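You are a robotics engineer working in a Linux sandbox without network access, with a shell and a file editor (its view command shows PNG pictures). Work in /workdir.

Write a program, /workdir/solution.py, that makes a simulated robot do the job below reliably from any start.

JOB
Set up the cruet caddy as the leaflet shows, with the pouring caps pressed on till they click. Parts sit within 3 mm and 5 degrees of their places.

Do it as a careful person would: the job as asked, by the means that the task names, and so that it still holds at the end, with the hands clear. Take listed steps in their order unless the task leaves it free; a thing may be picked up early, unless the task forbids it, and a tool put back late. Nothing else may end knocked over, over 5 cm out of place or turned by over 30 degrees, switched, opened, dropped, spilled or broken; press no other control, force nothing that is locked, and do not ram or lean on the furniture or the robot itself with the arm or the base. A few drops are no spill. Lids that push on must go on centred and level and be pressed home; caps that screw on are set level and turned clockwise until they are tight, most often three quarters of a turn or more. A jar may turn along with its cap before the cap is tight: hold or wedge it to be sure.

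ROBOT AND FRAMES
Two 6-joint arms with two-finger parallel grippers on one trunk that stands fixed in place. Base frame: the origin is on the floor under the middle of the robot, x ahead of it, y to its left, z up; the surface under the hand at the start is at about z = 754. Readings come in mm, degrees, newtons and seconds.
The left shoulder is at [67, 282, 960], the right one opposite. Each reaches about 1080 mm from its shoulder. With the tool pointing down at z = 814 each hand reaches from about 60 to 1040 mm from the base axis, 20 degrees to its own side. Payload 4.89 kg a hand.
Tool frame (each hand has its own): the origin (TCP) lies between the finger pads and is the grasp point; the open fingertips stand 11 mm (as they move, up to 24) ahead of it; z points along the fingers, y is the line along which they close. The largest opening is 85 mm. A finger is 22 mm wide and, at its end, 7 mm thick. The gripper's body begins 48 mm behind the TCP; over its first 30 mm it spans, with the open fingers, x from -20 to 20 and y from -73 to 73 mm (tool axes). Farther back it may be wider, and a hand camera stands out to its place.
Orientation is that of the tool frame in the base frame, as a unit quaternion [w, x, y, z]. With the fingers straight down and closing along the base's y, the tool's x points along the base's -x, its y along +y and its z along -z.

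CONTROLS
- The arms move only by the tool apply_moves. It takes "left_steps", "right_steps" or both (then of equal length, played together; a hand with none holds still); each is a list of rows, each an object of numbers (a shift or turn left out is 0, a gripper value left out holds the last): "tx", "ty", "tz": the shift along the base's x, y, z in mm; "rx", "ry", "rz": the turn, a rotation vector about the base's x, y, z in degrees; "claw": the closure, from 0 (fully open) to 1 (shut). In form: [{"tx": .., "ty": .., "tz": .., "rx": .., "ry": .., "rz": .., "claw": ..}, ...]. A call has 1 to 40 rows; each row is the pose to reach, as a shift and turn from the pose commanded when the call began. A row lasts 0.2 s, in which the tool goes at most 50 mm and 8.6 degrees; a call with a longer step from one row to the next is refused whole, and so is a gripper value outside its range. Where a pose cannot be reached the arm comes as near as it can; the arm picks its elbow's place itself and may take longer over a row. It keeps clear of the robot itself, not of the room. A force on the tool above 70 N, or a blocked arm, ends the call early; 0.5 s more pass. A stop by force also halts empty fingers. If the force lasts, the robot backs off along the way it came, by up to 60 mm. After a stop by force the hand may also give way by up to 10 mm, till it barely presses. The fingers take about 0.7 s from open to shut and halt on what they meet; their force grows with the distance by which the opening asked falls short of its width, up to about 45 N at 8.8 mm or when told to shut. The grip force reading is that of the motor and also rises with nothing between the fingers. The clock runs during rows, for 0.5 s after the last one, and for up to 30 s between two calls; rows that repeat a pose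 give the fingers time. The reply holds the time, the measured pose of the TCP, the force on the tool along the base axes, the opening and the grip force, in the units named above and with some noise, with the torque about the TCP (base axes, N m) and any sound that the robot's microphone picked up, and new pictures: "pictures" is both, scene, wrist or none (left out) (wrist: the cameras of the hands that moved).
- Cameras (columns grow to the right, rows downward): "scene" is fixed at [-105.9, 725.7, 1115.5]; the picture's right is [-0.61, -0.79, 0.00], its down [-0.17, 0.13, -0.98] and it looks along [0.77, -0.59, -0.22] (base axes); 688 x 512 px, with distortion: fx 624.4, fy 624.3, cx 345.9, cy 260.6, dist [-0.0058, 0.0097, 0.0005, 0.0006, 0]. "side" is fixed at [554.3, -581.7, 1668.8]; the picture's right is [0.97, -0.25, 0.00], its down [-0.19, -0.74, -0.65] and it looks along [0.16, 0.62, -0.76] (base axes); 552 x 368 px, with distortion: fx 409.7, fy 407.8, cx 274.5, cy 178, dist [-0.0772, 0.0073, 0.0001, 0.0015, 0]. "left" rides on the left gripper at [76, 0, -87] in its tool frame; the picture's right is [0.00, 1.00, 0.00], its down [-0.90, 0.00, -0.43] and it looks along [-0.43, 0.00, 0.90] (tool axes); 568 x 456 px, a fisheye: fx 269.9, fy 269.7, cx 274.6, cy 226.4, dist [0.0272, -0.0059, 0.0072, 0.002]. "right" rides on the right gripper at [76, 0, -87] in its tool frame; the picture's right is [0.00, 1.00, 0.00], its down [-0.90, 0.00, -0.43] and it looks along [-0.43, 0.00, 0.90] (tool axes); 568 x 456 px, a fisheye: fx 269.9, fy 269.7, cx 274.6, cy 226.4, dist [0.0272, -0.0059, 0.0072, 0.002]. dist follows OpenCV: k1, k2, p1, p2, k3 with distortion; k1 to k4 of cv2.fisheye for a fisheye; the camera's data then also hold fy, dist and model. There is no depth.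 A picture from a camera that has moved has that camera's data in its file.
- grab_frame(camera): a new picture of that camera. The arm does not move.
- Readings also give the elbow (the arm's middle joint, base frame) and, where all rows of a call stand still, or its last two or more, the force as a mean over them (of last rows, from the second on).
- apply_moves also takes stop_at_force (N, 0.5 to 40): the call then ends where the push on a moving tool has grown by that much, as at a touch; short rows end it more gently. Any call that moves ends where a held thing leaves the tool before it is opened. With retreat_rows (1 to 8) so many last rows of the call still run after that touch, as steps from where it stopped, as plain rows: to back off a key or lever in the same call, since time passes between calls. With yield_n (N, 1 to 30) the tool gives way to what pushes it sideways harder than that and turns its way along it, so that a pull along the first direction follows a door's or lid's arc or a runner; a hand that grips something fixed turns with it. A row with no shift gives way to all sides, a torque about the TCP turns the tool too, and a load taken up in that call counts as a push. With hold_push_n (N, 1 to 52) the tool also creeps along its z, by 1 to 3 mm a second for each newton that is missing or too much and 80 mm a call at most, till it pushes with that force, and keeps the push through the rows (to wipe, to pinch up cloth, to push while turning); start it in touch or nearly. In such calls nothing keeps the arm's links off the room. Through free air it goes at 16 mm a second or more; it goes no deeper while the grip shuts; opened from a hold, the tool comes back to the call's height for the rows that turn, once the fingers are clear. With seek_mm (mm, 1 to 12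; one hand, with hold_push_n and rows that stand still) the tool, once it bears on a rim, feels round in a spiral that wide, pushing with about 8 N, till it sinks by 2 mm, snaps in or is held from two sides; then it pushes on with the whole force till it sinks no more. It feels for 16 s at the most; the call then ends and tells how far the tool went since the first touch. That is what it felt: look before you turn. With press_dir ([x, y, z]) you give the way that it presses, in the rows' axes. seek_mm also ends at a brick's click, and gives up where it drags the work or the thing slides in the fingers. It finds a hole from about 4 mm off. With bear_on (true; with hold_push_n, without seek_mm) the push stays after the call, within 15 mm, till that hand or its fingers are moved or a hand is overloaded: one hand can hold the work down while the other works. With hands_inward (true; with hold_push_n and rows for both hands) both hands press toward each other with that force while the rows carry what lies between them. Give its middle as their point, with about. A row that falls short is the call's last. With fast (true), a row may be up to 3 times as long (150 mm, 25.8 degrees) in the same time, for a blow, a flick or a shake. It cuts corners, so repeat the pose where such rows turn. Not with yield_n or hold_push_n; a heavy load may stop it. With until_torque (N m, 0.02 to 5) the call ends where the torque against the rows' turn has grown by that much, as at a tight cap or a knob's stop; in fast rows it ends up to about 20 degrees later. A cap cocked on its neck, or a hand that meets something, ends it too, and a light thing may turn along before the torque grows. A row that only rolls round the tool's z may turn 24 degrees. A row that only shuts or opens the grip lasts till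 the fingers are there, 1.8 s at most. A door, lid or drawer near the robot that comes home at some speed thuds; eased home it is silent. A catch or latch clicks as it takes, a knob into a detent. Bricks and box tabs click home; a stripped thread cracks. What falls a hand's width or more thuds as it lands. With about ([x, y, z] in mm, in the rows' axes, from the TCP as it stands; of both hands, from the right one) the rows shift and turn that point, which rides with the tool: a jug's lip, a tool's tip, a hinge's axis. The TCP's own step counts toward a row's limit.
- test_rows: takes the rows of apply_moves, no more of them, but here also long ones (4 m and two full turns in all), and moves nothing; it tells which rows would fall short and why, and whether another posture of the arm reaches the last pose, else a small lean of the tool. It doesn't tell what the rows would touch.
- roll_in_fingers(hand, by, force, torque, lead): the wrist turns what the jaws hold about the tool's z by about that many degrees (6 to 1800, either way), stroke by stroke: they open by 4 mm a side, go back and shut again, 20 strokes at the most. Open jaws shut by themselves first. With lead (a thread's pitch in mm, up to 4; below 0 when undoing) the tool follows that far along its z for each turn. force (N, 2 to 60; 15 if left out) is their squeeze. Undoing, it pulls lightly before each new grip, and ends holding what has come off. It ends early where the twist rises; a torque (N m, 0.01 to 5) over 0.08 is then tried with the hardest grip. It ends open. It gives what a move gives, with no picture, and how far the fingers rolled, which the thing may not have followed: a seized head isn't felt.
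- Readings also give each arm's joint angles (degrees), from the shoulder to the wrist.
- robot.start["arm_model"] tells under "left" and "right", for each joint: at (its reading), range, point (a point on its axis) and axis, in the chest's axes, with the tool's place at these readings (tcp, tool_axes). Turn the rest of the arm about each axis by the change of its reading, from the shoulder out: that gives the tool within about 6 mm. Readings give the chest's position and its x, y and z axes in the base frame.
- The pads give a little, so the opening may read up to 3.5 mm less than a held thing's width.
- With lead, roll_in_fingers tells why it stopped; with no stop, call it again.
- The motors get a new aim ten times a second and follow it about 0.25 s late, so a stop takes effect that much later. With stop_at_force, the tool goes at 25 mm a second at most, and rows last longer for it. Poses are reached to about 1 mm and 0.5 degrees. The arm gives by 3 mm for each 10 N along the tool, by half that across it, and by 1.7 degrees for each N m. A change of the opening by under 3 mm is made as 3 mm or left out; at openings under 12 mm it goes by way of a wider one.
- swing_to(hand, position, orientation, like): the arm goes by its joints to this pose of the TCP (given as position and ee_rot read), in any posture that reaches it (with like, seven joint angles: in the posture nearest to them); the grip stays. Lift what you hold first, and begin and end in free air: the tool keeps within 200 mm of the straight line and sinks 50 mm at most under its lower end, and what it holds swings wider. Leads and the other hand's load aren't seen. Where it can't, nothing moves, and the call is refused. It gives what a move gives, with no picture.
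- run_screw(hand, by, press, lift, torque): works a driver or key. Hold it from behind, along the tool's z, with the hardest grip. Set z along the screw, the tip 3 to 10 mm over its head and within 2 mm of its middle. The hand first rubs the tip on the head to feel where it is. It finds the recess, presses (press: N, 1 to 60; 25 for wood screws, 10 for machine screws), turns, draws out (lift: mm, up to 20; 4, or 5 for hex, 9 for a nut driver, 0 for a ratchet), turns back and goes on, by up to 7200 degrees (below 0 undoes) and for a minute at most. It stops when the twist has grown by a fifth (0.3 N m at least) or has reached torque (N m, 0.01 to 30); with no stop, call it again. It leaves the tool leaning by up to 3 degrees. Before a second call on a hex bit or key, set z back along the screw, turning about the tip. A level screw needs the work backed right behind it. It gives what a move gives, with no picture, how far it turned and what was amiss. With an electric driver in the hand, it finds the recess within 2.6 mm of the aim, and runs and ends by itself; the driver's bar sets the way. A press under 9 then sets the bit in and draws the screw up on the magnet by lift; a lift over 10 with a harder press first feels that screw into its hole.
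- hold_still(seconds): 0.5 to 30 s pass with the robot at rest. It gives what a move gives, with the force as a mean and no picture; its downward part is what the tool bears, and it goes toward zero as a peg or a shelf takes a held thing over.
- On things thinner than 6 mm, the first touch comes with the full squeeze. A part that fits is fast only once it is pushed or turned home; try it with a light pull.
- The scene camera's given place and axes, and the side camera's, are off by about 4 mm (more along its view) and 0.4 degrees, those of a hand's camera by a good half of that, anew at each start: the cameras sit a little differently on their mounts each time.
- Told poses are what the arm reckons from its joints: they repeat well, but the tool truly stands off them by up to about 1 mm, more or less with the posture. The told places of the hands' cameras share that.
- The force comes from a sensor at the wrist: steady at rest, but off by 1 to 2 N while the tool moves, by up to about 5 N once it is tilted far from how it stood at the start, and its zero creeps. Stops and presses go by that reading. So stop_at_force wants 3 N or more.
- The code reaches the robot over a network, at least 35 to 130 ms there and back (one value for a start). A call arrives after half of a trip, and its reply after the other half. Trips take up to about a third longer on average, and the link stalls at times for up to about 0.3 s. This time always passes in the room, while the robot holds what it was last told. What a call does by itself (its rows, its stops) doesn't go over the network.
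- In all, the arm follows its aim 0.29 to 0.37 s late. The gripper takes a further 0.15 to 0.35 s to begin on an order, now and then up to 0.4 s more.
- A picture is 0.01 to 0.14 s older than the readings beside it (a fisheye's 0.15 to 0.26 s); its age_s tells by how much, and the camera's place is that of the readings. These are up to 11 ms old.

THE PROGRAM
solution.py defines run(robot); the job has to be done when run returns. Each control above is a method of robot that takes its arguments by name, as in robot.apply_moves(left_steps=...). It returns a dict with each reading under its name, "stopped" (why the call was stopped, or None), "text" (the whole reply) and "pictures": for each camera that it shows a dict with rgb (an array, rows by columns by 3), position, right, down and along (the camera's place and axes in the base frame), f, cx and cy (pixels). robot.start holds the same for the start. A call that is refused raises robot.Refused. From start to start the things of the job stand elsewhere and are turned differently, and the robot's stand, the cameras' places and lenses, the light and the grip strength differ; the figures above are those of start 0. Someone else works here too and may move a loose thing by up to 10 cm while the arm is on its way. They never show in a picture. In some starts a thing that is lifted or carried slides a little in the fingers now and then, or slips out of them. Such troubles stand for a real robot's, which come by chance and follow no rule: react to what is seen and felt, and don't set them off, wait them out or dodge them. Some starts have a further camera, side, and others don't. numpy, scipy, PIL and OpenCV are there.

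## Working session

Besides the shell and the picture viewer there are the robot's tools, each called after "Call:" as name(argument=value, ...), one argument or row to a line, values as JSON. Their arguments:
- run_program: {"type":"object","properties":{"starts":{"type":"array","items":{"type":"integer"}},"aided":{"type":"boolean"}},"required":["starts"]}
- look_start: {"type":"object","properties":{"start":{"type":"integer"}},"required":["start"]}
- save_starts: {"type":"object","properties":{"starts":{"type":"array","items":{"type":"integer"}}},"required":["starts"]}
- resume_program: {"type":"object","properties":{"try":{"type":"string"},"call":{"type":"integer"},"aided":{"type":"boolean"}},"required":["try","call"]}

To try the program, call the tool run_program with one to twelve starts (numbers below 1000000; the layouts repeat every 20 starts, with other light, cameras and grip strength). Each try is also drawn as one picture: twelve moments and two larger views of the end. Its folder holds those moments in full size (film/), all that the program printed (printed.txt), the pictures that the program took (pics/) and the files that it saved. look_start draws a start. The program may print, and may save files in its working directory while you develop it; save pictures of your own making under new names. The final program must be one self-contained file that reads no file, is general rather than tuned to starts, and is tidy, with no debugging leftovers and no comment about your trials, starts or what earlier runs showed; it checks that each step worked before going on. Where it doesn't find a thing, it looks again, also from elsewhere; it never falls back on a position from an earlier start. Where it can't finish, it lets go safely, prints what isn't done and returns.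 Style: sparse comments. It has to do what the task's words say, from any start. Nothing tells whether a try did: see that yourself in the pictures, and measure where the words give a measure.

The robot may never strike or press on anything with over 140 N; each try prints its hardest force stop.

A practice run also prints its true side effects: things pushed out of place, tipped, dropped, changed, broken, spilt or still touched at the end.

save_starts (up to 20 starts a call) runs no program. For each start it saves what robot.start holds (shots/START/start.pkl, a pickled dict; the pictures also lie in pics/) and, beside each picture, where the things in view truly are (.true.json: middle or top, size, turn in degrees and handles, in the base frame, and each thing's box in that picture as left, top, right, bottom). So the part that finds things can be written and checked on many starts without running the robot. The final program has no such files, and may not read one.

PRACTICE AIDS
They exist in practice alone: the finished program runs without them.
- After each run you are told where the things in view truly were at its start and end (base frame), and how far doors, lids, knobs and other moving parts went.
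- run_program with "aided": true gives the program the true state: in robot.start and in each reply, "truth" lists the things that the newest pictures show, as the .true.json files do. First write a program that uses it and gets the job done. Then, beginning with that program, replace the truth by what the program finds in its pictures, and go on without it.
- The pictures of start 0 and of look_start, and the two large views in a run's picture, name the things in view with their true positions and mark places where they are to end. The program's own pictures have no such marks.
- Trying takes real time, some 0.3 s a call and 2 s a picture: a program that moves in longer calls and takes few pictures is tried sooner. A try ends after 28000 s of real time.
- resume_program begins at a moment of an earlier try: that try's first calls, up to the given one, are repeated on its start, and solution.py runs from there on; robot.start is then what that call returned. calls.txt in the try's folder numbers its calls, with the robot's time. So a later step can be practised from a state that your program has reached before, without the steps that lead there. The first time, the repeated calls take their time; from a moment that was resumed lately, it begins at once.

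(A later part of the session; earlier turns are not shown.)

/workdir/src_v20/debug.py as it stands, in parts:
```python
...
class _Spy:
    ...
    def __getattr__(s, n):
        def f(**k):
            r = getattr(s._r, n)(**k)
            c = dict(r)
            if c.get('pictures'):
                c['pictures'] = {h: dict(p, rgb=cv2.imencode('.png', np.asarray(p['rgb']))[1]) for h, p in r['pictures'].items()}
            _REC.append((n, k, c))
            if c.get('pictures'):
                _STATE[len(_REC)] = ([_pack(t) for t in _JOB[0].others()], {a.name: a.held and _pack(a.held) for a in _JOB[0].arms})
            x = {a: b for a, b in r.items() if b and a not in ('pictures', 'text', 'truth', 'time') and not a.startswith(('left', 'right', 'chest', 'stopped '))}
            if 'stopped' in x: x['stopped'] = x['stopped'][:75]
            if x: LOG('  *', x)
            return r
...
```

```bash
cd /workdir; sed -n 331,620p src/p4_job.py
```

```text
    def follow_nudge(self, thing, views):
        others = self.others(thing.name)
        seen = fit(thing, views, others, ON_TABLE, (12, *COARSE))
        if likeness(seen, views, others) > max(SURE, likeness(thing, views, others) + 0.2):
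            LOG('nudged', thing.name, inv(thing.pose) @ seen.pose)
            self.note(seen)

    def find(self, name):
        """Looks round where the thing was last, then all over the table, and closely at what may be it."""
        for aside in (None, 0, 1):
            if aside is not None:
                _, found = self.anyhow(name, self.survey(aside), WORK_AREA)
            elif self.things[name].pose is not None:
                _, found = self.look_round(self.things[name], 330, 160)
            else:
                continue
            for _ in range(2) if found else ():
                spot = found.centre
                score, found = self.look_round(found, 160 + found.shape.radius, 40)
                if score < SURE:
                    break
                if norm(found.centre - spot) < 80:
                    return self.note_found(found)
        raise Trouble(f"the {name} is nowhere to be seen")

    def track(self, thing, views, slack, enough=SURE):
        """Keeps and returns the thing as the views show it, unless the last one fails to bear it out."""
        others = self.others(thing.name)
        seen = fit(thing, views, others, slack)
        score = likeness(seen, views[-1:], others)
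        LOG('track', thing.name, inv(thing.pose) @ seen.pose, score)
        if score < (POSSIBLE if thing.name in self.just_found else enough):
            raise self.lose(thing.name)
        self.note(seen.at(nearest_twin(thing.shape, seen.pose, self.things[thing.name].pose)))
        return seen

    def track_caddy(self, views):
        caddy = self.things["caddy"]
        self.track(caddy.at(frame(*caddy.pose[:2, 3], self.table, rz=yaw_of(caddy.pose))), views, CLOSE_UP, 0.62)

    def inspect(self, arm, names):
        """Measures from above how the parts sit; a cap or lid also shows where the part under it is."""
        target = np.mean([self.things[name].centre for name in names], axis=0)
        views = self.look_at(arm, np.r_[target[:2], self.table + 60], [(-90, 0, 200), (90, 0, 200)])
        self.track_caddy(views)
        for name in names:
            part = PARTS[name]
            thing = self.track(self.things[name], views, SEATED, POSSIBLE)
            LOG('sits', name, inv(self.things['caddy'].pose) @ thing.pose, inv(nearest_twin(thing.shape, self.goal(name), thing.pose)) @ thing.pose)
            if part.host != "caddy" and self.seated(name):
                host = self.things[part.host]
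                self.things[part.host] = host.at(nearest_twin(host.shape, thing.pose @ inv(part.place), host.pose))

    # -------- planning

    def hold_cost(self, arm, thing, grasp, opening, rise):
        tool = thing.pose @ grasp.tool
        lean = angle(tool[:3, 2], -UP)
        if lean > MOST_LEAN or not all(map(arm.reaches, (tool, raised(tool, rise), tool @ frame(z=-grasp.headroom)))):
            return np.inf
        body, others = arm.body(tool, opening), self.others(thing.name)
        room = min(self.room(body - back * tool[:3, 2], others, 12) for back in (0, 20, 45))
        crowded = norm(body[:, :2] - PARKING[self.other(arm).name]).min() < 125
        if room < -1 or crowded or body[:, 2].min() < self.table - 0.5:
            return np.inf
        elbow_room = self.room(body[body[:, 2] > body[:, 2].min() + 15], others)
        span, _, roll = arm.posture(tool)
        eye = apply(tool, np.array([76.0, 0, -87 - grasp.headroom]))
        blind = np.mean(np.any([other.hides(thing.skin[::9] + rise * UP / 2, eye) for other in others], 0))
        missed = sum(width == grasp.width and norm((miss - tool)[:3, 3]) < 15 and angle(miss[:3, 2], tool[:3, 2]) < 20
                     for width, miss in self.misses)
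        return (sum(weight / max(gap, 1) + 20 * max(1 - gap, 0) for weight, gap in ((20, room), (40, elbow_room)))
                + lean / 3 + 10 * ramp(span, 720, FULL_SPAN) + 5 * ramp(abs(roll), 130, 166) + abs(roll) / 90
                + 15 * blind + (20 * missed if missed < 3 else np.inf) + grasp.cost)

    def best_twin(self, arm, thing, grasp, opening, rise):
        """The cost and the pose that suit the grasp best, of all in which the thing looks the same."""
        poses = [thing.pose @ twin for twin in symmetries(thing.shape)]
        costs = [self.hold_cost(arm, thing.at(pose), grasp, opening, rise) for pose in poses]
        return min(costs), poses[np.argmin(costs)]

    def takings(self, thing, wanted):
        """Plans without a goal: the wanted grasps with which an arm can take the thing where it is."""
        for arm, grasp in itertools.product(self.arms, wanted):
            cost, start = self.best_twin(arm, thing, grasp, wide(grasp), 35)
            if cost < np.inf:
                yield Plan(cost, arm, grasp, start, None)

    def with_goal(self, plan, thing, mouth):
        cost, goal = self.best_twin(plan.arm, thing, plan.grasp, loose(plan.grasp), mouth + 45)
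        return plan._replace(cost=plan.cost + cost, goal=goal)

    def plan(self, thing, goal, mouth, lean=5):
        """The best arm and grasp to bring the thing to the goal; its cost is infinite if there are none."""
        takings = self.takings(thing, grasps_for(thing.at(goal), mouth, lean))
        return min((self.with_goal(plan, thing.at(goal), mouth) for plan in takings), key=first, default=NO_PLAN)

    def bare_spots(self, name):
        """Places on the table with room for the thing, first those that both arms reach."""
        spots = sorted(itertools.product(range(440, 830, 40), range(-440, 450, 40)),
                       key=lambda spot: norm(np.subtract(spot, MIDDLE) * (0.5, 1)))
        for room in (110, 80, 60):
            for x, y in spots:
                if clearance(np.array([[x, y, self.table + z] for z in (5, 50)]), self.others(name), room) >= room:
                    yield frame(x, y, self.table)

    def stands(self, name):
        """Places to stand the thing: its rest if it has one, then the table."""
        if f"rest of the {name}" in self.things:
            yield self.things[f"rest of the {name}"].pose
        yield from self.bare_spots(name)

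    def relay(self, thing, goal, mouth):
        """The plan to a place on the table from which the thing can be taken anew, with the cost of both legs."""
        plans = [NO_PLAN]
        for spot in itertools.islice(self.stands(thing.name), 0, 30, 3):
            for yaw in [0] if thing.shape.round else range(0, 180, 30):
                there = self.plan(thing, spot @ frame(rz=yaw), 0, lean=50)
                if there.cost < np.inf:
                    onward = self.plan(thing.at(there.goal), goal, mouth)
                    plans.append(there._replace(cost=there.cost + onward.cost))
            if min(plans, key=first).cost < np.inf:
                break
        return min(plans, key=first)

    def meetings(self, thing, give, take):
        """The two plans joined at poses in the air where both hands lean in and stay clear of each other."""
        for twin in symmetries(thing.shape)[::6 if thing.shape.round else 1]:
            ours, theirs = give.grasp.tool[:3, 2], (twin @ take.grasp.tool)[:3, 2]
            gap = 55 < angle(ours, theirs) < 125 and gap_between(give.grasp, take.grasp, twin)
            for yaw in (0, -30, 30) if gap else ():
                up, left = -unit(ours + theirs), give.arm.side * unit(theirs - ours)
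                air = (frame(*MIDDLE, self.table + 220, rz=yaw)
                       @ frame(0, 0, 0, *turn_of(np.array([np.cross(left, up), left, up]))) @ frame(*-thing.shape.centre))
                cost = (give.cost + take.cost + 120 / gap + self.hold_cost(give.arm, thing.at(air), give.grasp, OPEN, 0)
                        + self.hold_cost(take.arm, thing.at(air @ twin), take.grasp, OPEN, 0))
                if cost < np.inf:
                    yield give._replace(cost=cost, goal=air), take._replace(start=air @ twin)

    def hand_over(self, thing, goal, mouth, lean):
        """Two plans: one hand takes the thing as it lies, the other takes it from that one to the goal."""
        gives = self.takings(thing, grasps(thing.shape))
        takes = [self.with_goal(Plan(0, arm, grasp, None, None), thing.at(goal), mouth)
                 for arm in self.arms for grasp in grasps_for(thing.at(goal), mouth, lean)]
        pairs = sorted(((give.cost + take.cost, give, take) for give in gives for take in takes
                        if give.arm is not take.arm and take.cost < np.inf), key=first)
        routes = (route for _, give, take in pairs for route in self.meetings(thing, give, take))
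        return min(itertools.islice(routes, 60), key=lambda route: route[0].cost, default=(NO_PLAN,))

    def routes(self, thing, goal, mouth):
        """Ways to get the thing on, the simplest first. Each is one plan, or two that meet in the air."""
        yield self.plan(thing, goal, mouth),
        if mouth:
            yield self.hand_over(thing, goal, mouth, 5) if thing.shape in PLATES else (self.relay(thing, goal, mouth),)
            for spot in itertools.islice(self.stands(thing.name), 0, 10, 4):
                yield self.hand_over(thing, spot, 0, 50)

    def plan_shift(self, thing):
        """The plan that carries the thing to a bare place, lying as it does."""
        lying = frame(*-thing.centre[:2], -thing.skin[:, 2].min()) @ thing.pose
        spots = (spot for spot in self.bare_spots(thing.name) if norm(spot[:2, 3] - thing.centre[:2]) > 80)
        return min((self.plan(thing, spot @ frame(rz=yaw) @ lying, 0, MOST_LEAN)
                    for spot in itertools.islice(spots, 0, 10, 4) for yaw in range(0, 360, 90)), key=first)

    def room_after_sliding(self, thing, motions):
        """The room round the thing after these motions over the table, or None if something is in the way."""
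        skin = np.maximum(thing.skin, (-np.inf, -np.inf, self.table + 4))
        rooms = [clearance(apply(motion, skin), self.others(thing.name), 40) for motion in motions]
        return rooms[-1] if min(rooms) > min(rooms[0], 2) - 2 and rooms[-1] > -1 else None

    def plan_drag(self, thing):
        """The arm and the first and last pose of its shut hand that slide the thing into the open."""
        others, skin, drags = self.others(thing.name), thing.skin, []
        top, leads = (skin, [0.7]) if thing.shape in PLATES else (skin[skin[:, 2] > skin[:, 2].max() - 2], [0, 0.7])
        axis = np.degrees(np.arctan2(thing.pose[1, 2], thing.pose[0, 2]))
        bearings = axis + np.arange(0, 360, 180 if thing.shape is CRUET else 15)  # sideways, a cruet would roll
        for bearing, way in itertools.product(bearings, (30, 60, 120)):
            shifts = np.outer(np.arange(0, way + 1, 10), frame(rz=bearing)[:3, 0])
            room = self.room_after_sliding(thing, [frame(*shift) for shift in shifts])
            if room is not None:
                drags.append((0.1 * norm((thing.centre + shifts[-1])[:2] - MIDDLE) + 0.05 * way - room, shifts))
        for _, shifts in sorted(drags, key=first):
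            ahead, options = top[np.argmax(top @ shifts[-1])] - top.mean(0), []
            for arm, lead, yaw, lean in itertools.product(self.arms, leads, (0, 90, -90), 20 * SPIRAL[:9]):
                tool = frame(*top.mean(0) + lead * ahead, *lean) @ frame(rz=yaw) @ DOWN @ frame(z=-fingertip(0) - 3)
                if arm.reaches(raised(tool, 40)) and arm.reaches(moved(tool, shifts[-1])):
                    room = min(self.room(arm.body(tool, 0) + shift, others) for shift in shifts)
                    if room > 3:
                        options.append((50 / room + 5 * lead + norm(lean) / 5, arm, tool, moved(tool, shifts[-1])))
            if options:
                return min(options, key=first)[1:]
        raise Trouble(f"no hand can take the {thing.name} where it is")

    def walls(self):
        """Frames along the foot of the caddy and of the dividers' rest, with x pointing away from them."""
        for thing, side, part in itertools.product(self.others(), range(4), np.linspace(-0.3, 0.3, 7)):
            if thing.name in ("caddy", "rest of the long divider", "rest of the short divider"):
                depth, width = np.roll(thing.shape.size[:2], side)
                yield thing.pose @ frame(rz=90 * side) @ frame(depth / 2, part * width, thing.shape.bounds[0, 2])

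    def tippings(self, sign):
        """Ways to slide a flat sign before a wall and tip it up there: cost, arm and the poses for both."""
        others, bearing = self.others(sign.name), np.degrees(np.arctan2(sign.pose[1, 2], sign.pose[0, 2]))
        for wall, gap, turn in itertools.product(self.walls(), range(5, 90, 20), (0, 90, -90)):
            length, spin = SIGN.size[0 if turn else 2], wrap(yaw_of(wall) + turn - bearing)
            start, end = frame(*sign.centre, rz=yaw_of(wall) - spin), wall @ frame(gap + length / 2, 0, 4)
            way = [between(start, end, part) for part in np.linspace(0, 1, 8)]
            if self.room_after_sliding(sign, [pose @ inv(start) for pose in (*way, end @ frame(3 - gap))]) is None:
                continue
            for arm, flip in itertools.product(self.arms, (0, 180)):
                hand = frame(rz=flip) @ DOWN @ frame(z=-fingertip(SPREAD))
                sliding = [pose @ raised(hand, 7) for pose in way]
                tipping = [wall @ pose @ hand for pose in tipping_arc(length, gap)]
                if all(map(arm.reaches, sliding + tipping)) and all(
                        self.room(arm.body(tool, SPREAD), others) > 3 for tool in sliding + tipping[::4]):
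                    yield norm((end - start)[:2, 3]) + abs(spin), arm, sliding, tipping

    # -------- handling

    def pick(self, name, plan, slack):
        arm, grasp, thing, views = plan.arm, plan.grasp, self.things[name].at(plan.start), []
        ready = grasp.tool @ frame(z=-grasp.headroom)
        self.travel(arm, arm.within_reach(thing.pose @ ready @ frame(z=-60)))
        roomy = self.room(arm.body(thing.pose @ ready, OPEN), self.others()) > 8
        for opening in (OPEN if roomy else wide(grasp), wide(grasp)):
            views.append(arm.look())
            thing = self.track(thing, views, slack, 0.2 if slack is IN_HAND else 0.5)
            arm.follow([arm.pose] * 3 + arm.line(arm.pose, thing.pose @ ready, 30), opening, stop_at_force=12)
        self.just_found.discard(name)
        start, arm.grasp = arm.pose, grasp
        if arm.feel(start[:3, 2], [(grasp.headroom, 5)]):
            if norm((arm.pose - start)[:3, 3]) < grasp.headroom - 6:
                arm.go(start)
                raise self.lose(name)
            arm.go(arm.pose @ frame(z=-1))
        holds, view = arm.pinch(grasp), arm.look()
        LOG('grip', arm.opening, arm.reply[arm.name + '_gripper_force'])
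        # The jaws centre the thing and turn it flat; the rest stays as it was seen.
        off = inv(view.tool) @ thing.pose @ grasp.tool
        arm.held = thing.at(frame(off[0, 3], 0, off[2, 3], ry=turn_of(off)[1]) @ inv(grasp.tool))
        load, = arm.load(view.tool)
        LOG('held', likeness(load, [view], self.others()))
        if not holds or likeness(load, [view], self.others()) < 0.2:
            arm.release()
            raise self.lose(name)
        arm.sighted, arm.source = as_sighted(load, view, self.others()), load.pose
        self.handled.add(name)
        self.placed.discard(name)

    def take(self, name, route, rise):
        self.park(self.other(route[0].arm))
        self.misses.append((route[0].grasp.width, route[0].start @ route[0].grasp.tool))
        upright = angle(route[0].start[:3, 2], UP) < 1
        self.pick(name, route[0], SEATED if self.seated(name) else CLOSE_UP if upright else ASKEW)
        self.misses.clear()
        route[0].arm.lift(rise)
        if len(route) > 1:
            self.pass_over(name, *route)

    def pass_over(self, name, give, take):
        giver = give.arm
        self.travel(giver, give.goal @ inv(giver.held.pose))
        giver.check_load()
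        self.note(giver.hand)
        try:
            self.pick(name, take, IN_HAND)
        finally:
            del self.things[giver.hand.name]
        giver.release()
        giver.go(giver.pose @ frame(z=-40))
        self.park(giver)

    def touch_down(self, arm, tool, opening):
        self.park(self.other(arm))
        self.travel(arm, arm.within_reach(tool @ frame(z=-100)))
        arm.grip(opening)
        arm.go(raised(tool, 12), 15)
        arm.feel(-UP, [(tool[2, 3] - self.table, 1)], 4)

    def drag(self, thing, arm, start, end, opening=0):
        """Slides a thing with the fingertips on top of it."""
        LOG('drag', (end - start)[:2, 3], yaw_of(end @ inv(start)))
        self.touch_down(arm, start, opening)
        arm.drive(arm.line(arm.pose, end @ inv(start) @ arm.pose, 6, 4), hold_push_n=6, press_dir=[0, 0, -1])
        self.things[thing.name] = thing.at(end @ inv(start) @ thing.pose)
        arm.go(arm.within_reach(arm.pose @ frame(z=-100)))

    def tip_up(self, arm, poses):
        LOG('== tip')
```

```bash
cd /workdir; sed -n 621,880p src/p4_job.py; cat src/dev_sign.py src/dev_over.py src/dev_drop.py
```

```text
        self.touch_down(arm, poses[0], SPREAD)
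        over = (arm.pose - poses[0])[2, 3] + 1
        LOG('over', over)
        if over < 4:
            self.lost.add("caddy")
            arm.drive([raised(pose, over) for pose in poses])
        arm.lift(40, 5)

    def make_room(self, thing):
        """Gets a thing that no hand can take to its place into the open, or else what stands close by."""
        flat_sign = thing.shape is SIGN and thing.centre[2] < self.table + 7
        tipping = min(self.tippings(thing), key=first, default=None) if flat_sign else None
        near = [other for other in self.others(thing.name)
                if other.name in PARTS and other.shape not in PLATES and not self.seated(other.name)
                and clearance(thing.skin, [other], 40) < 40]
        for other in () if tipping else (thing, *near):
            plan = self.plan_shift(other)
            if plan.cost < np.inf:
                LOG('== shift', other.name, plan.cost)
                self.take(other.name, [plan], 30)
                return self.put_aside(plan.arm, plan.goal)
        self.lost.add(thing.name)
        if not tipping:
            return self.drag(thing, *self.plan_drag(thing))
        way, arm, sliding, poses = tipping
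        return self.tip_up(arm, poses) if way < 20 else self.drag(thing, arm, sliding[0], sliding[-1], SPREAD)

    def follow_slide(self, arm, load, tool, view, slack, least):
        """Looks how far the load has sunk and swung in the jaws, and keeps that if it is at least so much."""
        others = self.others()
        room = self.room(load.skin, others)
        if view.camera is not arm.camera:
            others.append(arm.hand)
        pivot = frame(*apply(tool, (fingertip(arm.opening) - 10) * UP), rz=np.degrees(np.arctan2(-tool[0, 1], tool[1, 1])))
        fits = {sunk: fit(load.at(raised(load.pose, -sunk)), [view], others, slack, COARSE[1:], pivot)
                for sunk in range(-3, int(arm.grasp.headroom) - 9, 3)
                if sunk <= 0 or self.room(load.skin - sunk * UP, others, 0) > min(room, 0) - 2}
        scores = {sunk: likeness(seen, [view], others) - 0.05 * bool(sunk) for sunk, seen in fits.items()}
        seen = fits[max(scores, key=scores.get)]
        motion = inv(pivot) @ seen.pose @ inv(load.pose) @ pivot
        along = motion[0, 3] if abs(motion[0, 3]) > 2.5 else 0
        LOG('load', motion, scores[0], max(scores.values()))
        if max(scores.values()) > POSSIBLE and (along or np.hypot(motion[2, 3], 3 * turn_of(motion)[1]) > least):
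            if arm.held.shape is not CAP:
                seen = fit(seen, [view], others, (*slack[:4], 1, slack[5]), FINE, pivot)
            motion = inv(pivot) @ seen.pose @ inv(load.pose) @ pivot
            LOG('SLID', motion)
            slide = frame(along, 0, motion[2, 3], ry=turn_of(motion)[1])
            arm.held = arm.held.at(inv(tool) @ pivot @ slide @ inv(pivot) @ load.pose)

    def watch_load(self, arm):
        view = arm.look()
        arm.check_load()
        if arm.held.shape not in PLATES:
            load = Thing(arm.held.name, arm.sighted, arm.held.colour, view.tool @ arm.held.pose)
            swing = 0.01 if arm.held.shape in (CAP, LID) else 0.3
            self.follow_slide(arm, load, view.tool, view, (0.03, 0.03, 6, 0.01, swing, 0.01), 1.7)
        return view

    def watch_from_aside(self, arm):
        """A plate stands edge on to its own hand's camera, so the other hand looks how it hangs."""
        helper, tool = self.other(arm), arm.pose
        load, = arm.load(tool)
        busy = cKDTree(self.sweep(arm, tool, arm.opening))
        poses = [self.viewpoint(helper, load.centre, -helper.side * yaw, 45, 340) for yaw in range(0, 91, 15)]
        poses = [pose for pose in poses if helper.reaches(pose) and busy.query(helper.body(pose, OPEN))[0].min() > 70]
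        LOG('aside', len(poses))
        if poses:
            self.travel(helper, max(poses, key=lambda pose: min(0.6, abs(unit(pose[:3, 3] - load.centre) @ tool[:3, 1]))))
            self.follow_slide(arm, load, tool, helper.look(), (4, 0.2, 6, 0.01, 3, 0.01), 3.5)
            self.park(helper)

    def set_down(self, arm, goal, mouth, play):
        """Lowers the load to the goal, tapping round for the opening where it lands on an edge."""
        deepest, shifts = np.inf, []
        while True:
            height = (arm.pose @ arm.held.pose - goal)[2, 3]
            touched = arm.feel(-UP, [(11, 0.8), (height - 5, 2), (height + 30, 1)], 4)
            height = (arm.pose @ arm.held.pose - goal)[2, 3]
            LOG('lowered', height, (inv(goal) @ arm.pose @ arm.held.pose))
            arm.check_load()
            if height < (min(0.4 * mouth, 9) or 9):
                return touched
            if height < deepest - 5:
                deepest, shifts = height, list(play * np.diff(SPIRAL, axis=0))
            if not shifts:
                return False
            clear = raised(arm.pose, 3)
            arm.follow([clear, clear, moved(clear, goal[:3, :2] @ shifts.pop(0))])

    def let_go(self, arm, goal):
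        thing = arm.held.at(goal)
        arm.release()
        self.note(thing)

    def put_aside(self, arm, goal):
        """Stands the load on the table or, if it is a plate, in its rest."""
        self.travel(arm, raised(goal, 60) @ inv(arm.held.pose))
        self.watch_load(arm)
        if arm.held.shape in PLATES:
            self.watch_from_aside(arm)
        arm.go(raised(goal, 20) @ inv(arm.held.pose), 15)
        self.set_down(arm, goal, 0, 1)
        self.let_go(arm, goal)

    def hover(self, arm, name, height):
        """Carries the load over its place, following the caddy if that was moved; returns the place in the host."""
        part = PARTS[name]
        for _ in range(3):
            cost, goal = self.best_twin(arm, arm.held.at(self.goal(name)), arm.grasp, loose(arm.grasp), height)
            if cost == np.inf:
                break
            place = inv(self.things[part.host].pose) @ goal
            self.park(self.other(arm))
            self.travel(arm, raised(goal, height) @ inv(arm.held.pose))
            view = self.watch_load(arm)
            try:
                self.track_caddy([view])
                return place
            except Trouble:
                self.find("caddy")
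        raise Trouble(f"the {name} cannot be brought over its place")

    def put_in(self, arm, name, place, mouth):
        part = PARTS[name]
        for _ in range(2):
            if part.shape in PLATES:
                self.watch_from_aside(arm)
            goal = self.things[part.host].pose @ place
            arm.go(raised(goal, mouth + 5) @ inv(arm.held.pose), 15)
            view = self.watch_load(arm)
            self.track_caddy([view])
            goal = self.things[part.host].pose @ place
            arm.go(raised(goal, mouth + 4) @ inv(view.tool @ arm.held.pose) @ arm.pose, 15)
            if self.set_down(arm, goal, mouth, part.play):
                if part.shape is LID:
                    # Centred in the caddy, the lid draws the pot along.
                    shift = (self.goal(part.host) - self.things[part.host].pose)[:3, 3] * (1, 1, 0)
                    arm.go(moved(arm.pose, shift + 0.5 * UP))
                    goal = moved(goal, shift)
                return self.let_go(arm, goal)
            arm.lift(40)
        self.lost.add(part.host)
        raise Trouble(f"the {name} does not go in")

    def press(self, arm, name):
        """Presses on the cap with a fingertip each side of its spout; tells whether it clicked home."""
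        arm.grip(14)
        if not arm.feel(-UP, [(arm.grasp.headroom - 5, 2)], 5):
            raise self.lose(name)
        for _ in range(12):
            home = arm.clicked or arm.force[2] > 50
            if home:
                break
            arm.drive([raised(arm.pose, -3)] * 3)
            LOG('press', arm.pose[2, 3] - self.table, arm.force, arm.clicked)
        arm.drive([raised(arm.pose, up) for up in range(4, 50, 4)])
        return home

    def advance(self, name):
        """Brings a part one move nearer to sitting in its place."""
        for missing in ("caddy", name):
            if missing in self.lost:
                self.find(missing)
        if self.done(name):
            return
        if PARTS[name].shape is POT and self.seated(name):
            name = self.stack(name)[-1]
        part, thing, goal = PARTS[name], self.things[name], self.goal(name)
        mouth = 0 if self.seated(name) else part.mouth
        route = next((route for route in self.routes(thing, goal, mouth) if route[0].cost < np.inf), None)
        LOG('==', name, mouth, [(plan.cost, plan.arm.name, plan.grasp.width, angle((plan.start @ plan.grasp.tool)[:3, 2], -UP), angle((plan.goal @ plan.grasp.tool)[:3, 2], -UP)) for plan in route or ()])
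        if route:
            self.take(name, route, 30 if mouth else 4)
            if is_at(thing.at(route[-1].goal), goal, 1, 1):
                self.seat(name, route[-1], mouth)
            else:
                LOG('relay')
                self.put_aside(route[-1].arm, route[-1].goal)
        elif mouth:
            self.make_room(thing)
        else:
            self.placed.add(name)

    def seat(self, name, plan, mouth):
        """Puts the held part in its place and measures it there; with no mouth it is only set straight."""
        part, arm = PARTS[name], plan.arm
        if mouth:
            place = self.hover(arm, name, mouth + 45)
        else:
            place = inv(self.things[part.host].pose) @ nearest_twin(part.shape, self.goal(name), plan.start)
        arm.clicked = False
        self.put_in(arm, name, place, mouth)
        if part.shape is not CAP or self.press(arm, name):
            self.placed.add(name)
        self.inspect(arm, self.stack(name)[-1:])
        self.just_found.clear()
        if (mouth or self.tries[name] < 4) and part.play > 2 and not self.seated(name, 1.6, 2.5):
            self.placed.discard(name)

    def free_the_hands(self):
        """Notes what has slipped out, and puts down what is still held."""
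        for arm in self.arms:
            if arm.held and not arm.holds:
                self.things[arm.held.name], = arm.load(arm.pose)
                self.lost.add(arm.held.name)
                arm.held = None
        for arm in self.arms:
            if arm.held:
                spots = itertools.islice(self.stands(arm.held.name), 0, 40, 4)
                twins = (self.best_twin(arm, arm.held.at(spot), arm.grasp, loose(arm.grasp), 50) for spot in spots)
                self.park(self.other(arm))
                name = arm.held.name
                self.put_aside(arm, next((pose for cost, pose in twins if cost < np.inf), arm.source))
                self.lost.add(name)

    def check_all(self):
        if "caddy" in self.lost:
            self.find("caddy")
        self.inspect(self.arms[int(self.things["caddy"].centre[1] > 0)], [name for name in PARTS if not self.riders(name)])

    def work(self):
        self.get_to_know_the_table()
        checked = False
        while True:
            name = next((name for name in PARTS if not self.done(name)), None)
            self.tries[name] += 1
            if self.tries[name] > TRIES or checked and not name:
                return
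            try:
                checked = False
                self.free_the_hands()
                if name:
                    self.advance(name)
                else:
                    self.check_all()
                    checked = True
            except Trouble as trouble:
                print(f"Trying again: {trouble}")
                LOG('TROUBLE', trouble)

    def withdraw(self):
        for step in [self.free_the_hands] * 3 + [functools.partial(self.park, arm) for arm in self.arms] * 2:
            with contextlib.suppress(Trouble):
                step()


def run(robot):
    job = Job(robot)
    try:
        job.work()
    except Trouble as trouble:
        print(f"Stopped: {trouble}")
    job.withdraw()
    undone = [name for name in PARTS if not job.done(name)]
    print(f"Not done: {', '.join(undone)}" if undone else "The caddy is set up.")


_take, _drive = Job.take, Arm.drive
_LEFT, _N = [None], []
def _take2(self, name, route, rise):
    rng = np.random.default_rng(int(self.table * 1000))
    _LEFT[0] = None if name != 'number sign' or _N else int(rng.uniform(10, 27))
    _take(self, name, route, rise)
def _drive2(self, poses, opening=None, **k):
    if self.held and _LEFT[0] is not None and not k and opening is None:
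        if _LEFT[0] < len(poses):
            n, _LEFT[0] = _LEFT[0], None
            _N.append(1)
            if n > 2:
                _drive(self, poses[:n - 2])
            _drive(self, poses[max(0, n - 2):n + 3], loose(self.grasp))
            _drive(self, [self.pose] * 3)
            raise Trouble('DROP')
        _LEFT[0] -= len(poses)
    return _drive(self, poses, opening, **k)
Job.take, Arm.drive = _take2, _drive2
_done = Job.done
Job.done = lambda s, n: _done(s, n) or PARTS[n].shape not in PLATES
Job.check_all = lambda s: None
def print(*a, _p=print):
    if not a[0].startswith('Trying'): _p(*a)


_hover = Job.hover
_DROPPED = set()
def _drop_hover(self, arm, name, height):
    rng = np.random.default_rng(int(self.table * 1000))
    chosen = list(PARTS)[rng.choice([0, 0, 1, 1, 2, 3, 5, 7]):]
    rng = np.random.default_rng(int(self.table * 1000) + list(PARTS).index(name))
    if name in _DROPPED or name not in chosen or name == 'number sign' != chosen[0]:
        return _hover(self, arm, name, height)
    _DROPPED.add(name)
    _, goal = self.best_twin(arm, arm.held.at(self.goal(name)), arm.grasp, loose(arm.grasp), height)
    end = raised(goal, self.table + 150 - goal[2, 3]) @ inv(arm.held.pose)
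    way = (end - arm.pose)[:3, 3] * (1, 1, 0)
    end = moved(end, -unit(way) * rng.uniform(0, 50), (0, 0, rng.uniform(-30, 30)))
    self.travel(arm, arm.within_reach(moved(end, -70 * unit(way))))
    arm.drive([arm.within_reach(moved(end, -k * unit(way))) for k in (60, 45, 30, 15, 0, 0, 0, 0)], loose(arm.grasp))
    LOG('TROUBLE DROP')
    raise Trouble('drop')
Job.hover = _drop_hover
TRIES = 7
def print(*a, _p=print):
    if not str(a[0]).startswith('Trying'): _p(*a)


_take, _drive = Job.take, Arm.drive
_DROPPED, _LEFT = {'number sign'}, [None]
def _take2(self, name, route, rise):
    rng = np.random.default_rng(int(self.table * 1000) + list(PARTS).index(name))
    _LEFT[0] = None if name in _DROPPED or rng.random() > 0.6 else int(rng.uniform(5, 36))
    _take(self, name, route, rise)
def _drive2(self, poses, opening=None, **k):
    if self.held and _LEFT[0] is not None and not k and opening is None:
        if _LEFT[0] < len(poses):
            n, _LEFT[0] = _LEFT[0], None
            _DROPPED.add(self.held.name)
            if n > 2:
                _drive(self, poses[:n - 2])
            _drive(self, poses[max(0, n - 2):n + 3], loose(self.grasp))
            _drive(self, [self.pose] * 3)
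            LOG('TROUBLE DROP')
            raise Trouble('drop')
        _LEFT[0] -= len(poses)
    return _drive(self, poses, opening, **k)
Job.take, Arm.drive = _take2, _drive2
def print(*a, _p=print):
    if not a[0].startswith('Trying'): _p(*a)
```

```bash
cd /workdir; sed -i "s/('pictures', 'text', 'truth', 'time')/('pictures', 'text', 'truth', 'time', 'stops so far')/" src/debug.py; grep -n "stops so far" src/debug.py | cut -c1-60; ls runs | tail -8; grep -v "stops so far" runs/026_*158*/log.txt | awk -F'[][]' '$2>=255 && $2<=345' | grep -v standing | cut -c1-170
```

```text
28:            x = {a: b for a, b in r.items() if b and a no
025_start151
025_start152
025_start153
026_start154
026_start155
026_start156
026_start157
026_start158
[264] anyhow number sign 0.95 (730.37 128.11 49.59) 89.90
[270] anyhow number sign 0.96 (730.33 128.30 49.54) 89.53
[270] == number sign 38 ((87.50 left 8 14.54 37.50) (3.56 right 8 37.50 0.00))
[272] track number sign <-0.01 0.33 0.18 | 0.19 -0.03 -0.00> 0.95
[274] track number sign <0.04 0.13 -0.01 | -0.04 0.01 -0.03> 0.93
[278] grip 7.90 33.00
[278] held 0.93
[283] track number sign <-0.04 0.13 0.02 | 0.36 0.10 -0.36> 0.95
[285] track number sign <-0.11 -0.06 -0.01 | -0.11 0.14 -0.22> 0.96
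[289] grip 7.90 32.70
[289] held 0.89
[296] track caddy <-0.12 -1.24 -0.07 | 0.00 0.00 0.02> 0.79
[296] aside 6
[298] load <-1.01 -0.01 0.38 | -0.00 0.25 0.00> 0.83 0.83
[301] track caddy <-0.18 0.05 -0.03 | 0.00 0.00 0.03> 0.79
[304]   * {'stopped': 'stopped in row 6 (right hand): the force on the tool changed by as much as '}
[304] lowered -8.62 <0.12 0.06 -8.62 | 0.31 -0.34 -0.01>
[310] track caddy <-0.05 -0.03 0.14 | -0.00 0.00 0.09> 0.84
[310] track number sign <-0.94 -0.06 0.00 | 0.00 0.00 -0.27> 0.30
[310] TROUBLE the number sign is not where it was
[311] cpu 507.94
```

```bash
cd /workdir; cat call.py t_v.py; cat t_lib.py; cat fin.py
```

```text
import sys,pickle
from solution import *
import solution as S
np.set_printoptions(precision=0,suppress=True,linewidth=200)
def show(d,ids,text=True):
    s,rec=pickle.load(open('runs/'+d+'/rec.pkl','rb'))
    class R: start=s
    for i in ids:
        n,k,r=rec[i-1];h='left' if 'left_steps' in k else 'right';a=Arm(R,h);a.reply=rec[i-2][2];P=a.pose;w=k[h+'_steps'][-1];a.reply=r
        E=moved(P,[w[x] for x in('tx','ty','tz')],[w[x] for x in('rx','ry','rz')])
        f=lambda T:'%s z%s p%s'%(T[:3,3],100*T[:3,2],np.array(a.posture(T)))
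        sys.stdout.write('%s %d %s %drows %s -> %s\n   got %s j%s %s\n'%(d,i,h,len(k[h+'_steps']),f(P),f(E),f(a.pose),np.array(r[h+'_joint angles']),' '.join(l for l in r['text'].split('\n') if not l.startswith(('left_','right_','time','chest')))[:260] if text else ''))
if __name__=='__main__':
    for a in sys.argv[1:]:
        d,*ids=a.split(',');show(d,map(int,ids))
from t_lib import *
TN={'pot lid':'chilli pot lid','blue cap':'pouring cap','red cap':'pouring cap'}
def show(specs,k=2,w=420,cols=3):
    ims=[]
    for d,i,name in specs:
        R=Run(d);i=max(j for j in R.S if j<=i);v=R.view(i);T=R.things(i);tr=R.truth(i,TN.get(name,name))
        c=np.array(min(tr,key=lambda t:norm(t['centre']-v.eye))['centre']) if tr else T[name].centre
        print(d,i,name,[(np.round(t['centre']),t['tilt'],t['yaw']) for t in tr],T[name].centre if name in T else None)
        h=R.held(i,v)
        ims.append(crop(v,[h] if h else [T[name]] if name in T else [],c,k,w,[t for n,t in T.items() if n!=name]))
    while len(ims)%cols: ims.append(0*ims[0])
    cv2.imwrite('v/a.png',np.vstack([np.hstack(ims[j:j+cols]) for j in range(0,len(ims),cols)]))
if __name__=='__main__':
    k=float(sys.argv[1]);S=[]
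    for a in sys.argv[2:]:
        d,n,*ids=a.split(',');S+=[(d,int(i),n) for i in ids]
    show(S,k)
import sys,pickle,time
exec(open('src/p1_geom.py').read()+open('src/p2_vision.py').read())
np.set_printoptions(precision=2,suppress=True,linewidth=170)
cv2.setNumThreads(1)
def tool(r,h):
    w,x,y,z=r[h+'_ee_rot'];return frame(*r[h+'_position'],*Rotation.from_quat([x,y,z,w]).as_rotvec(degrees=True))
yaw=lambda T:np.degrees(np.arctan2(T[1,0],T[0,0]))
def load(n):
    T,log=pickle.load(open(f'data/survey{n}.pkl','rb'));cams={'left':Camera(),'right':Camera()};V=[]
    for name,h,p,r in log:
        p['rgb']=cv2.imdecode(p['rgb'],1);v=View(cams[h],p,tool(r,h),85);v.kind=name;v.h=h;V.append(v)
    return T,cams,V
SH={'cruet caddy':(CADDY,'wood'),'leaflet':(LEAFLET,'white'),'number sign':(SIGN,'wood'),'long divider':(LONG_DIVIDER,'wood'),'short divider':(SHORT_DIVIDER,'wood'),'wipes carton':(CARTON,'orange'),'vinegar cruet':(CRUET,'white'),'soy cruet':(CRUET,'black'),'chilli pot':(POT,'green'),'chilli pot lid':(LID,'green'),'pouring cap':(CAP,'red')}
def true_thing(t):
    sh,c=SH[t['name']];P=frame(*t['centre'][:2],t['foot_top_z'][0],rz=t['yaw'])
    if sh is LEAFLET: P=P@frame(y=-96.5)@LEAFLET_LEAN
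    return Thing(t['name'],sh,c,P)
def colmap(v):
    px=np.dstack(np.meshgrid(np.arange(568),np.arange(456)));o=np.zeros((456,568,3))
    for c,k in dict(wood=(0,130,130),orange=(0,100,255),red=(60,0,255),blue=(255,0,0),green=(0,255,0),white=(200,200,200),black=(90,0,90)).items(): o+=v.has_colour(c,px)[...,None]*k
    return np.clip(o,0,255).astype(np.uint8)
def overlay(v,things,k=1,others=()):
    im=cv2.resize((255*(v.lens['rgb'][...,::-1]/255.)**.75).astype(np.uint8),None,fx=k,fy=k,interpolation=cv2.INTER_CUBIC)
    for t in things:
        e=visible_edges(t,v,[o for o in list(things)+list(others) if o is not t])
        for u in (v.project(apply(t.pose,e[0]))+.5)*k-.5: cv2.circle(im,(int(u[0]*8),int(u[1]*8)),6,(0,0,255),-1,cv2.LINE_AA,3)
    return im
class Run:
    def __init__(s,d):
        import rp
        d='runs/'+d if not d.startswith('runs') else d
        s.S,c,s.table=rp.replay(d);s.start,s.rec=pickle.load(open(d+'/rec.pkl','rb'));s.cams={};s.d=d
        for h in c:
            s.cams[h]=Camera();s.cams[h].fix,s.cams[h].zoom,s.cams[h].mounts=c[h]
    def view(s,i):
        r=s.rec[i-1][2];(h,p),=r['pictures'].items()
        v=View(s.cams[h],dict(p,rgb=cv2.imdecode(p['rgb'],1)),tool(r,h),r[h+'_grip_width']);v.h=h;return v
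    def things(s,i): return {n:Thing(n,globals()[sh] if sh else rest_shape(SIGN if 'sign' in n else LONG_DIVIDER),c,P) for n,sh,c,P in s.S[i][0]}
    def held(s,i,v):
        x=s.S[i][1][v.h]
        return x and Thing(x[0],globals()[x[1]],x[2],v.tool@x[3])
    def truth(s,i,name): return [t for t in s.rec[i-1][2].get('truth') or [] if t['name']==name]
def crop(v,things,centre,k=4,w=400,others=()):
    im=overlay(v,things,k,others);u=((v.project(centre)+.5)*k).astype(int)
    im=cv2.copyMakeBorder(im,w,w,w,w,0);return im[u[1]+w//2:u[1]+w//2+w,u[0]+w//2:u[0]+w//2+w]
"""Final errors in the caddy frame from the last truth of aided runs, and the notable log lines."""
import sys,pickle,re,numpy as np
G={'long divider':(0,-9.5,34,0,360),'short divider':(-14,-9.5,34,90,180),'number sign':(0,70,78,0,180),'vinegar cruet':(-48,-43.5,58,0,0),'soy cruet':(-48,24.5,58,0,0),'chilli pot':(34,-43.5,38,0,180),'wipes carton':(34,24.5,45.5,0,180),'chilli pot lid':(34,-43.5,75.5,0,180)}
for d in sys.argv[1:]:
    s,rec=pickle.load(open(d+'/rec.pkl','rb'));T={}
    for n,k,r in rec:
        if r.get('pictures'):
            for t in r.get('truth') or []: T[t['name']]=t
    o=[]
    if T:
        c=T['cruet caddy'];a=np.radians(c['yaw']);R=np.array([[np.cos(a),np.sin(a)],[-np.sin(a),np.cos(a)]])
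        for n,g in G.items():
            t=T[n];e=R@np.subtract(t['centre'],c['centre'])[:2]-g[:2];z=t['centre'][2]-c['centre'][2]+23-g[2]
            y=(t['yaw']-c['yaw']-g[3]+g[4]/2)%g[4]-g[4]/2 if g[4] else 0
            o.append('%.1f'%np.hypot(*e)+(' z%.0f'%z if abs(z)>1.2 else '')+(' yaw%.0f'%y if abs(y)>1.5 else '')+(' tilt%d'%t['tilt'] if t['tilt']>1 else ''))
    L=open(d+'/log.txt').read().split('\n');seq=[]
    for l in L:
        w=l.split()[1:]
        if not w: continue
        if w[0]=='==': seq.append(' '+w[1][:3]+'H'*(') (' in l))
        elif w[0]=='anyhow': seq.append('<%s %.0f>'%(w[3],float(w[-1])))
        elif w[-1]=='DROP': seq.append('!'+l.split()[0])
        elif w[-1]=='drop': pass
        elif w[0]=='lowered': seq.append('.')
        elif w[0]=='SLID': seq.append('s')
        elif w[0]=='relay': seq.append('R')
        elif w[0] in('TROUBLE','Traceback'): seq.append('{'+l[:70]+'}')
    print(d[5:],'|'.join(o),L[-2],'\n   ',''.join(seq))
```

```bash
cd /workdir; ls runs/026_start158 runs/026_start158/film; cat runs/026_start158/printed.txt; python3 t_v.py 1.5 "026_start158,number sign,298,301,308,310"; grep -v "stops so far" runs/026_start158/log.txt | grep -E "caddy|lowered" | cut -c1-140
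```

```text
runs/026_start158:
calls.txt
film
film.png
log.txt
pics
printed.txt
rec.pkl
solution.py
state.pkl

runs/026_start158/film:
00_0s.png
01_24s.png
02_75s.png
03_114s.png
04_147s.png
05_185s.png
06_286s.png
07_414s.png
08_549s.png
09_706s.png
10_1027s.png
11_1163s.png
Not done: number sign
026_start158 298 number sign [(array([632., 152., 905.]), 0, 9.0)] None
026_start158 301 number sign [(array([631., 149., 865.]), 1, 9.0)] None
026_start158 308 number sign [(array([631., 150., 813.]), 0, 9.0)] [632.41 148.9  820.92]
026_start158 310 number sign [(array([631., 150., 813.]), 0, 9.0)] [632.41 148.9  820.92]
[20] caddy 0.92 <657.07 64.22 741.58 | -0.01 0.01 -171.44>
[46] track caddy <0.27 -1.10 0.34 | -0.00 -0.00 0.08> 0.90
[51] track caddy <0.02 -0.14 0.56 | -0.00 0.00 0.01> 0.88
[53] lowered -2.07 <-0.14 0.35 -2.07 | -0.10 0.03 -0.13>
[60] track caddy <0.07 0.33 0.32 | -0.00 -0.00 -0.03> 0.93
[72] track caddy <-0.26 -0.24 0.57 | 0.00 0.00 -0.02> 0.95
[77] track caddy <-0.15 0.03 0.63 | 0.00 -0.00 0.07> 0.92
[79] lowered -1.20 <0.01 0.11 -1.20 | -0.24 0.02 -0.12>
[86] track caddy <0.41 0.12 0.43 | -0.00 -0.00 -0.03> 0.89
[142] lowered 0.61 <0.28 -0.14 0.61 | -0.24 -0.34 -0.02>
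[252] standing caddy 0.71 <643.89 80.90 742.91 | -0.00 0.00 9.24>
[258] standing caddy 0.69 <643.95 81.06 743.20 | -0.00 0.00 9.37>
[296] track caddy <-0.12 -1.24 -0.07 | 0.00 0.00 0.02> 0.79
[301] track caddy <-0.18 0.05 -0.03 | 0.00 0.00 0.03> 0.79
[304] lowered -8.62 <0.12 0.06 -8.62 | 0.31 -0.34 -0.01>
[310] track caddy <-0.05 -0.03 0.14 | -0.00 0.00 0.09> 0.84
```

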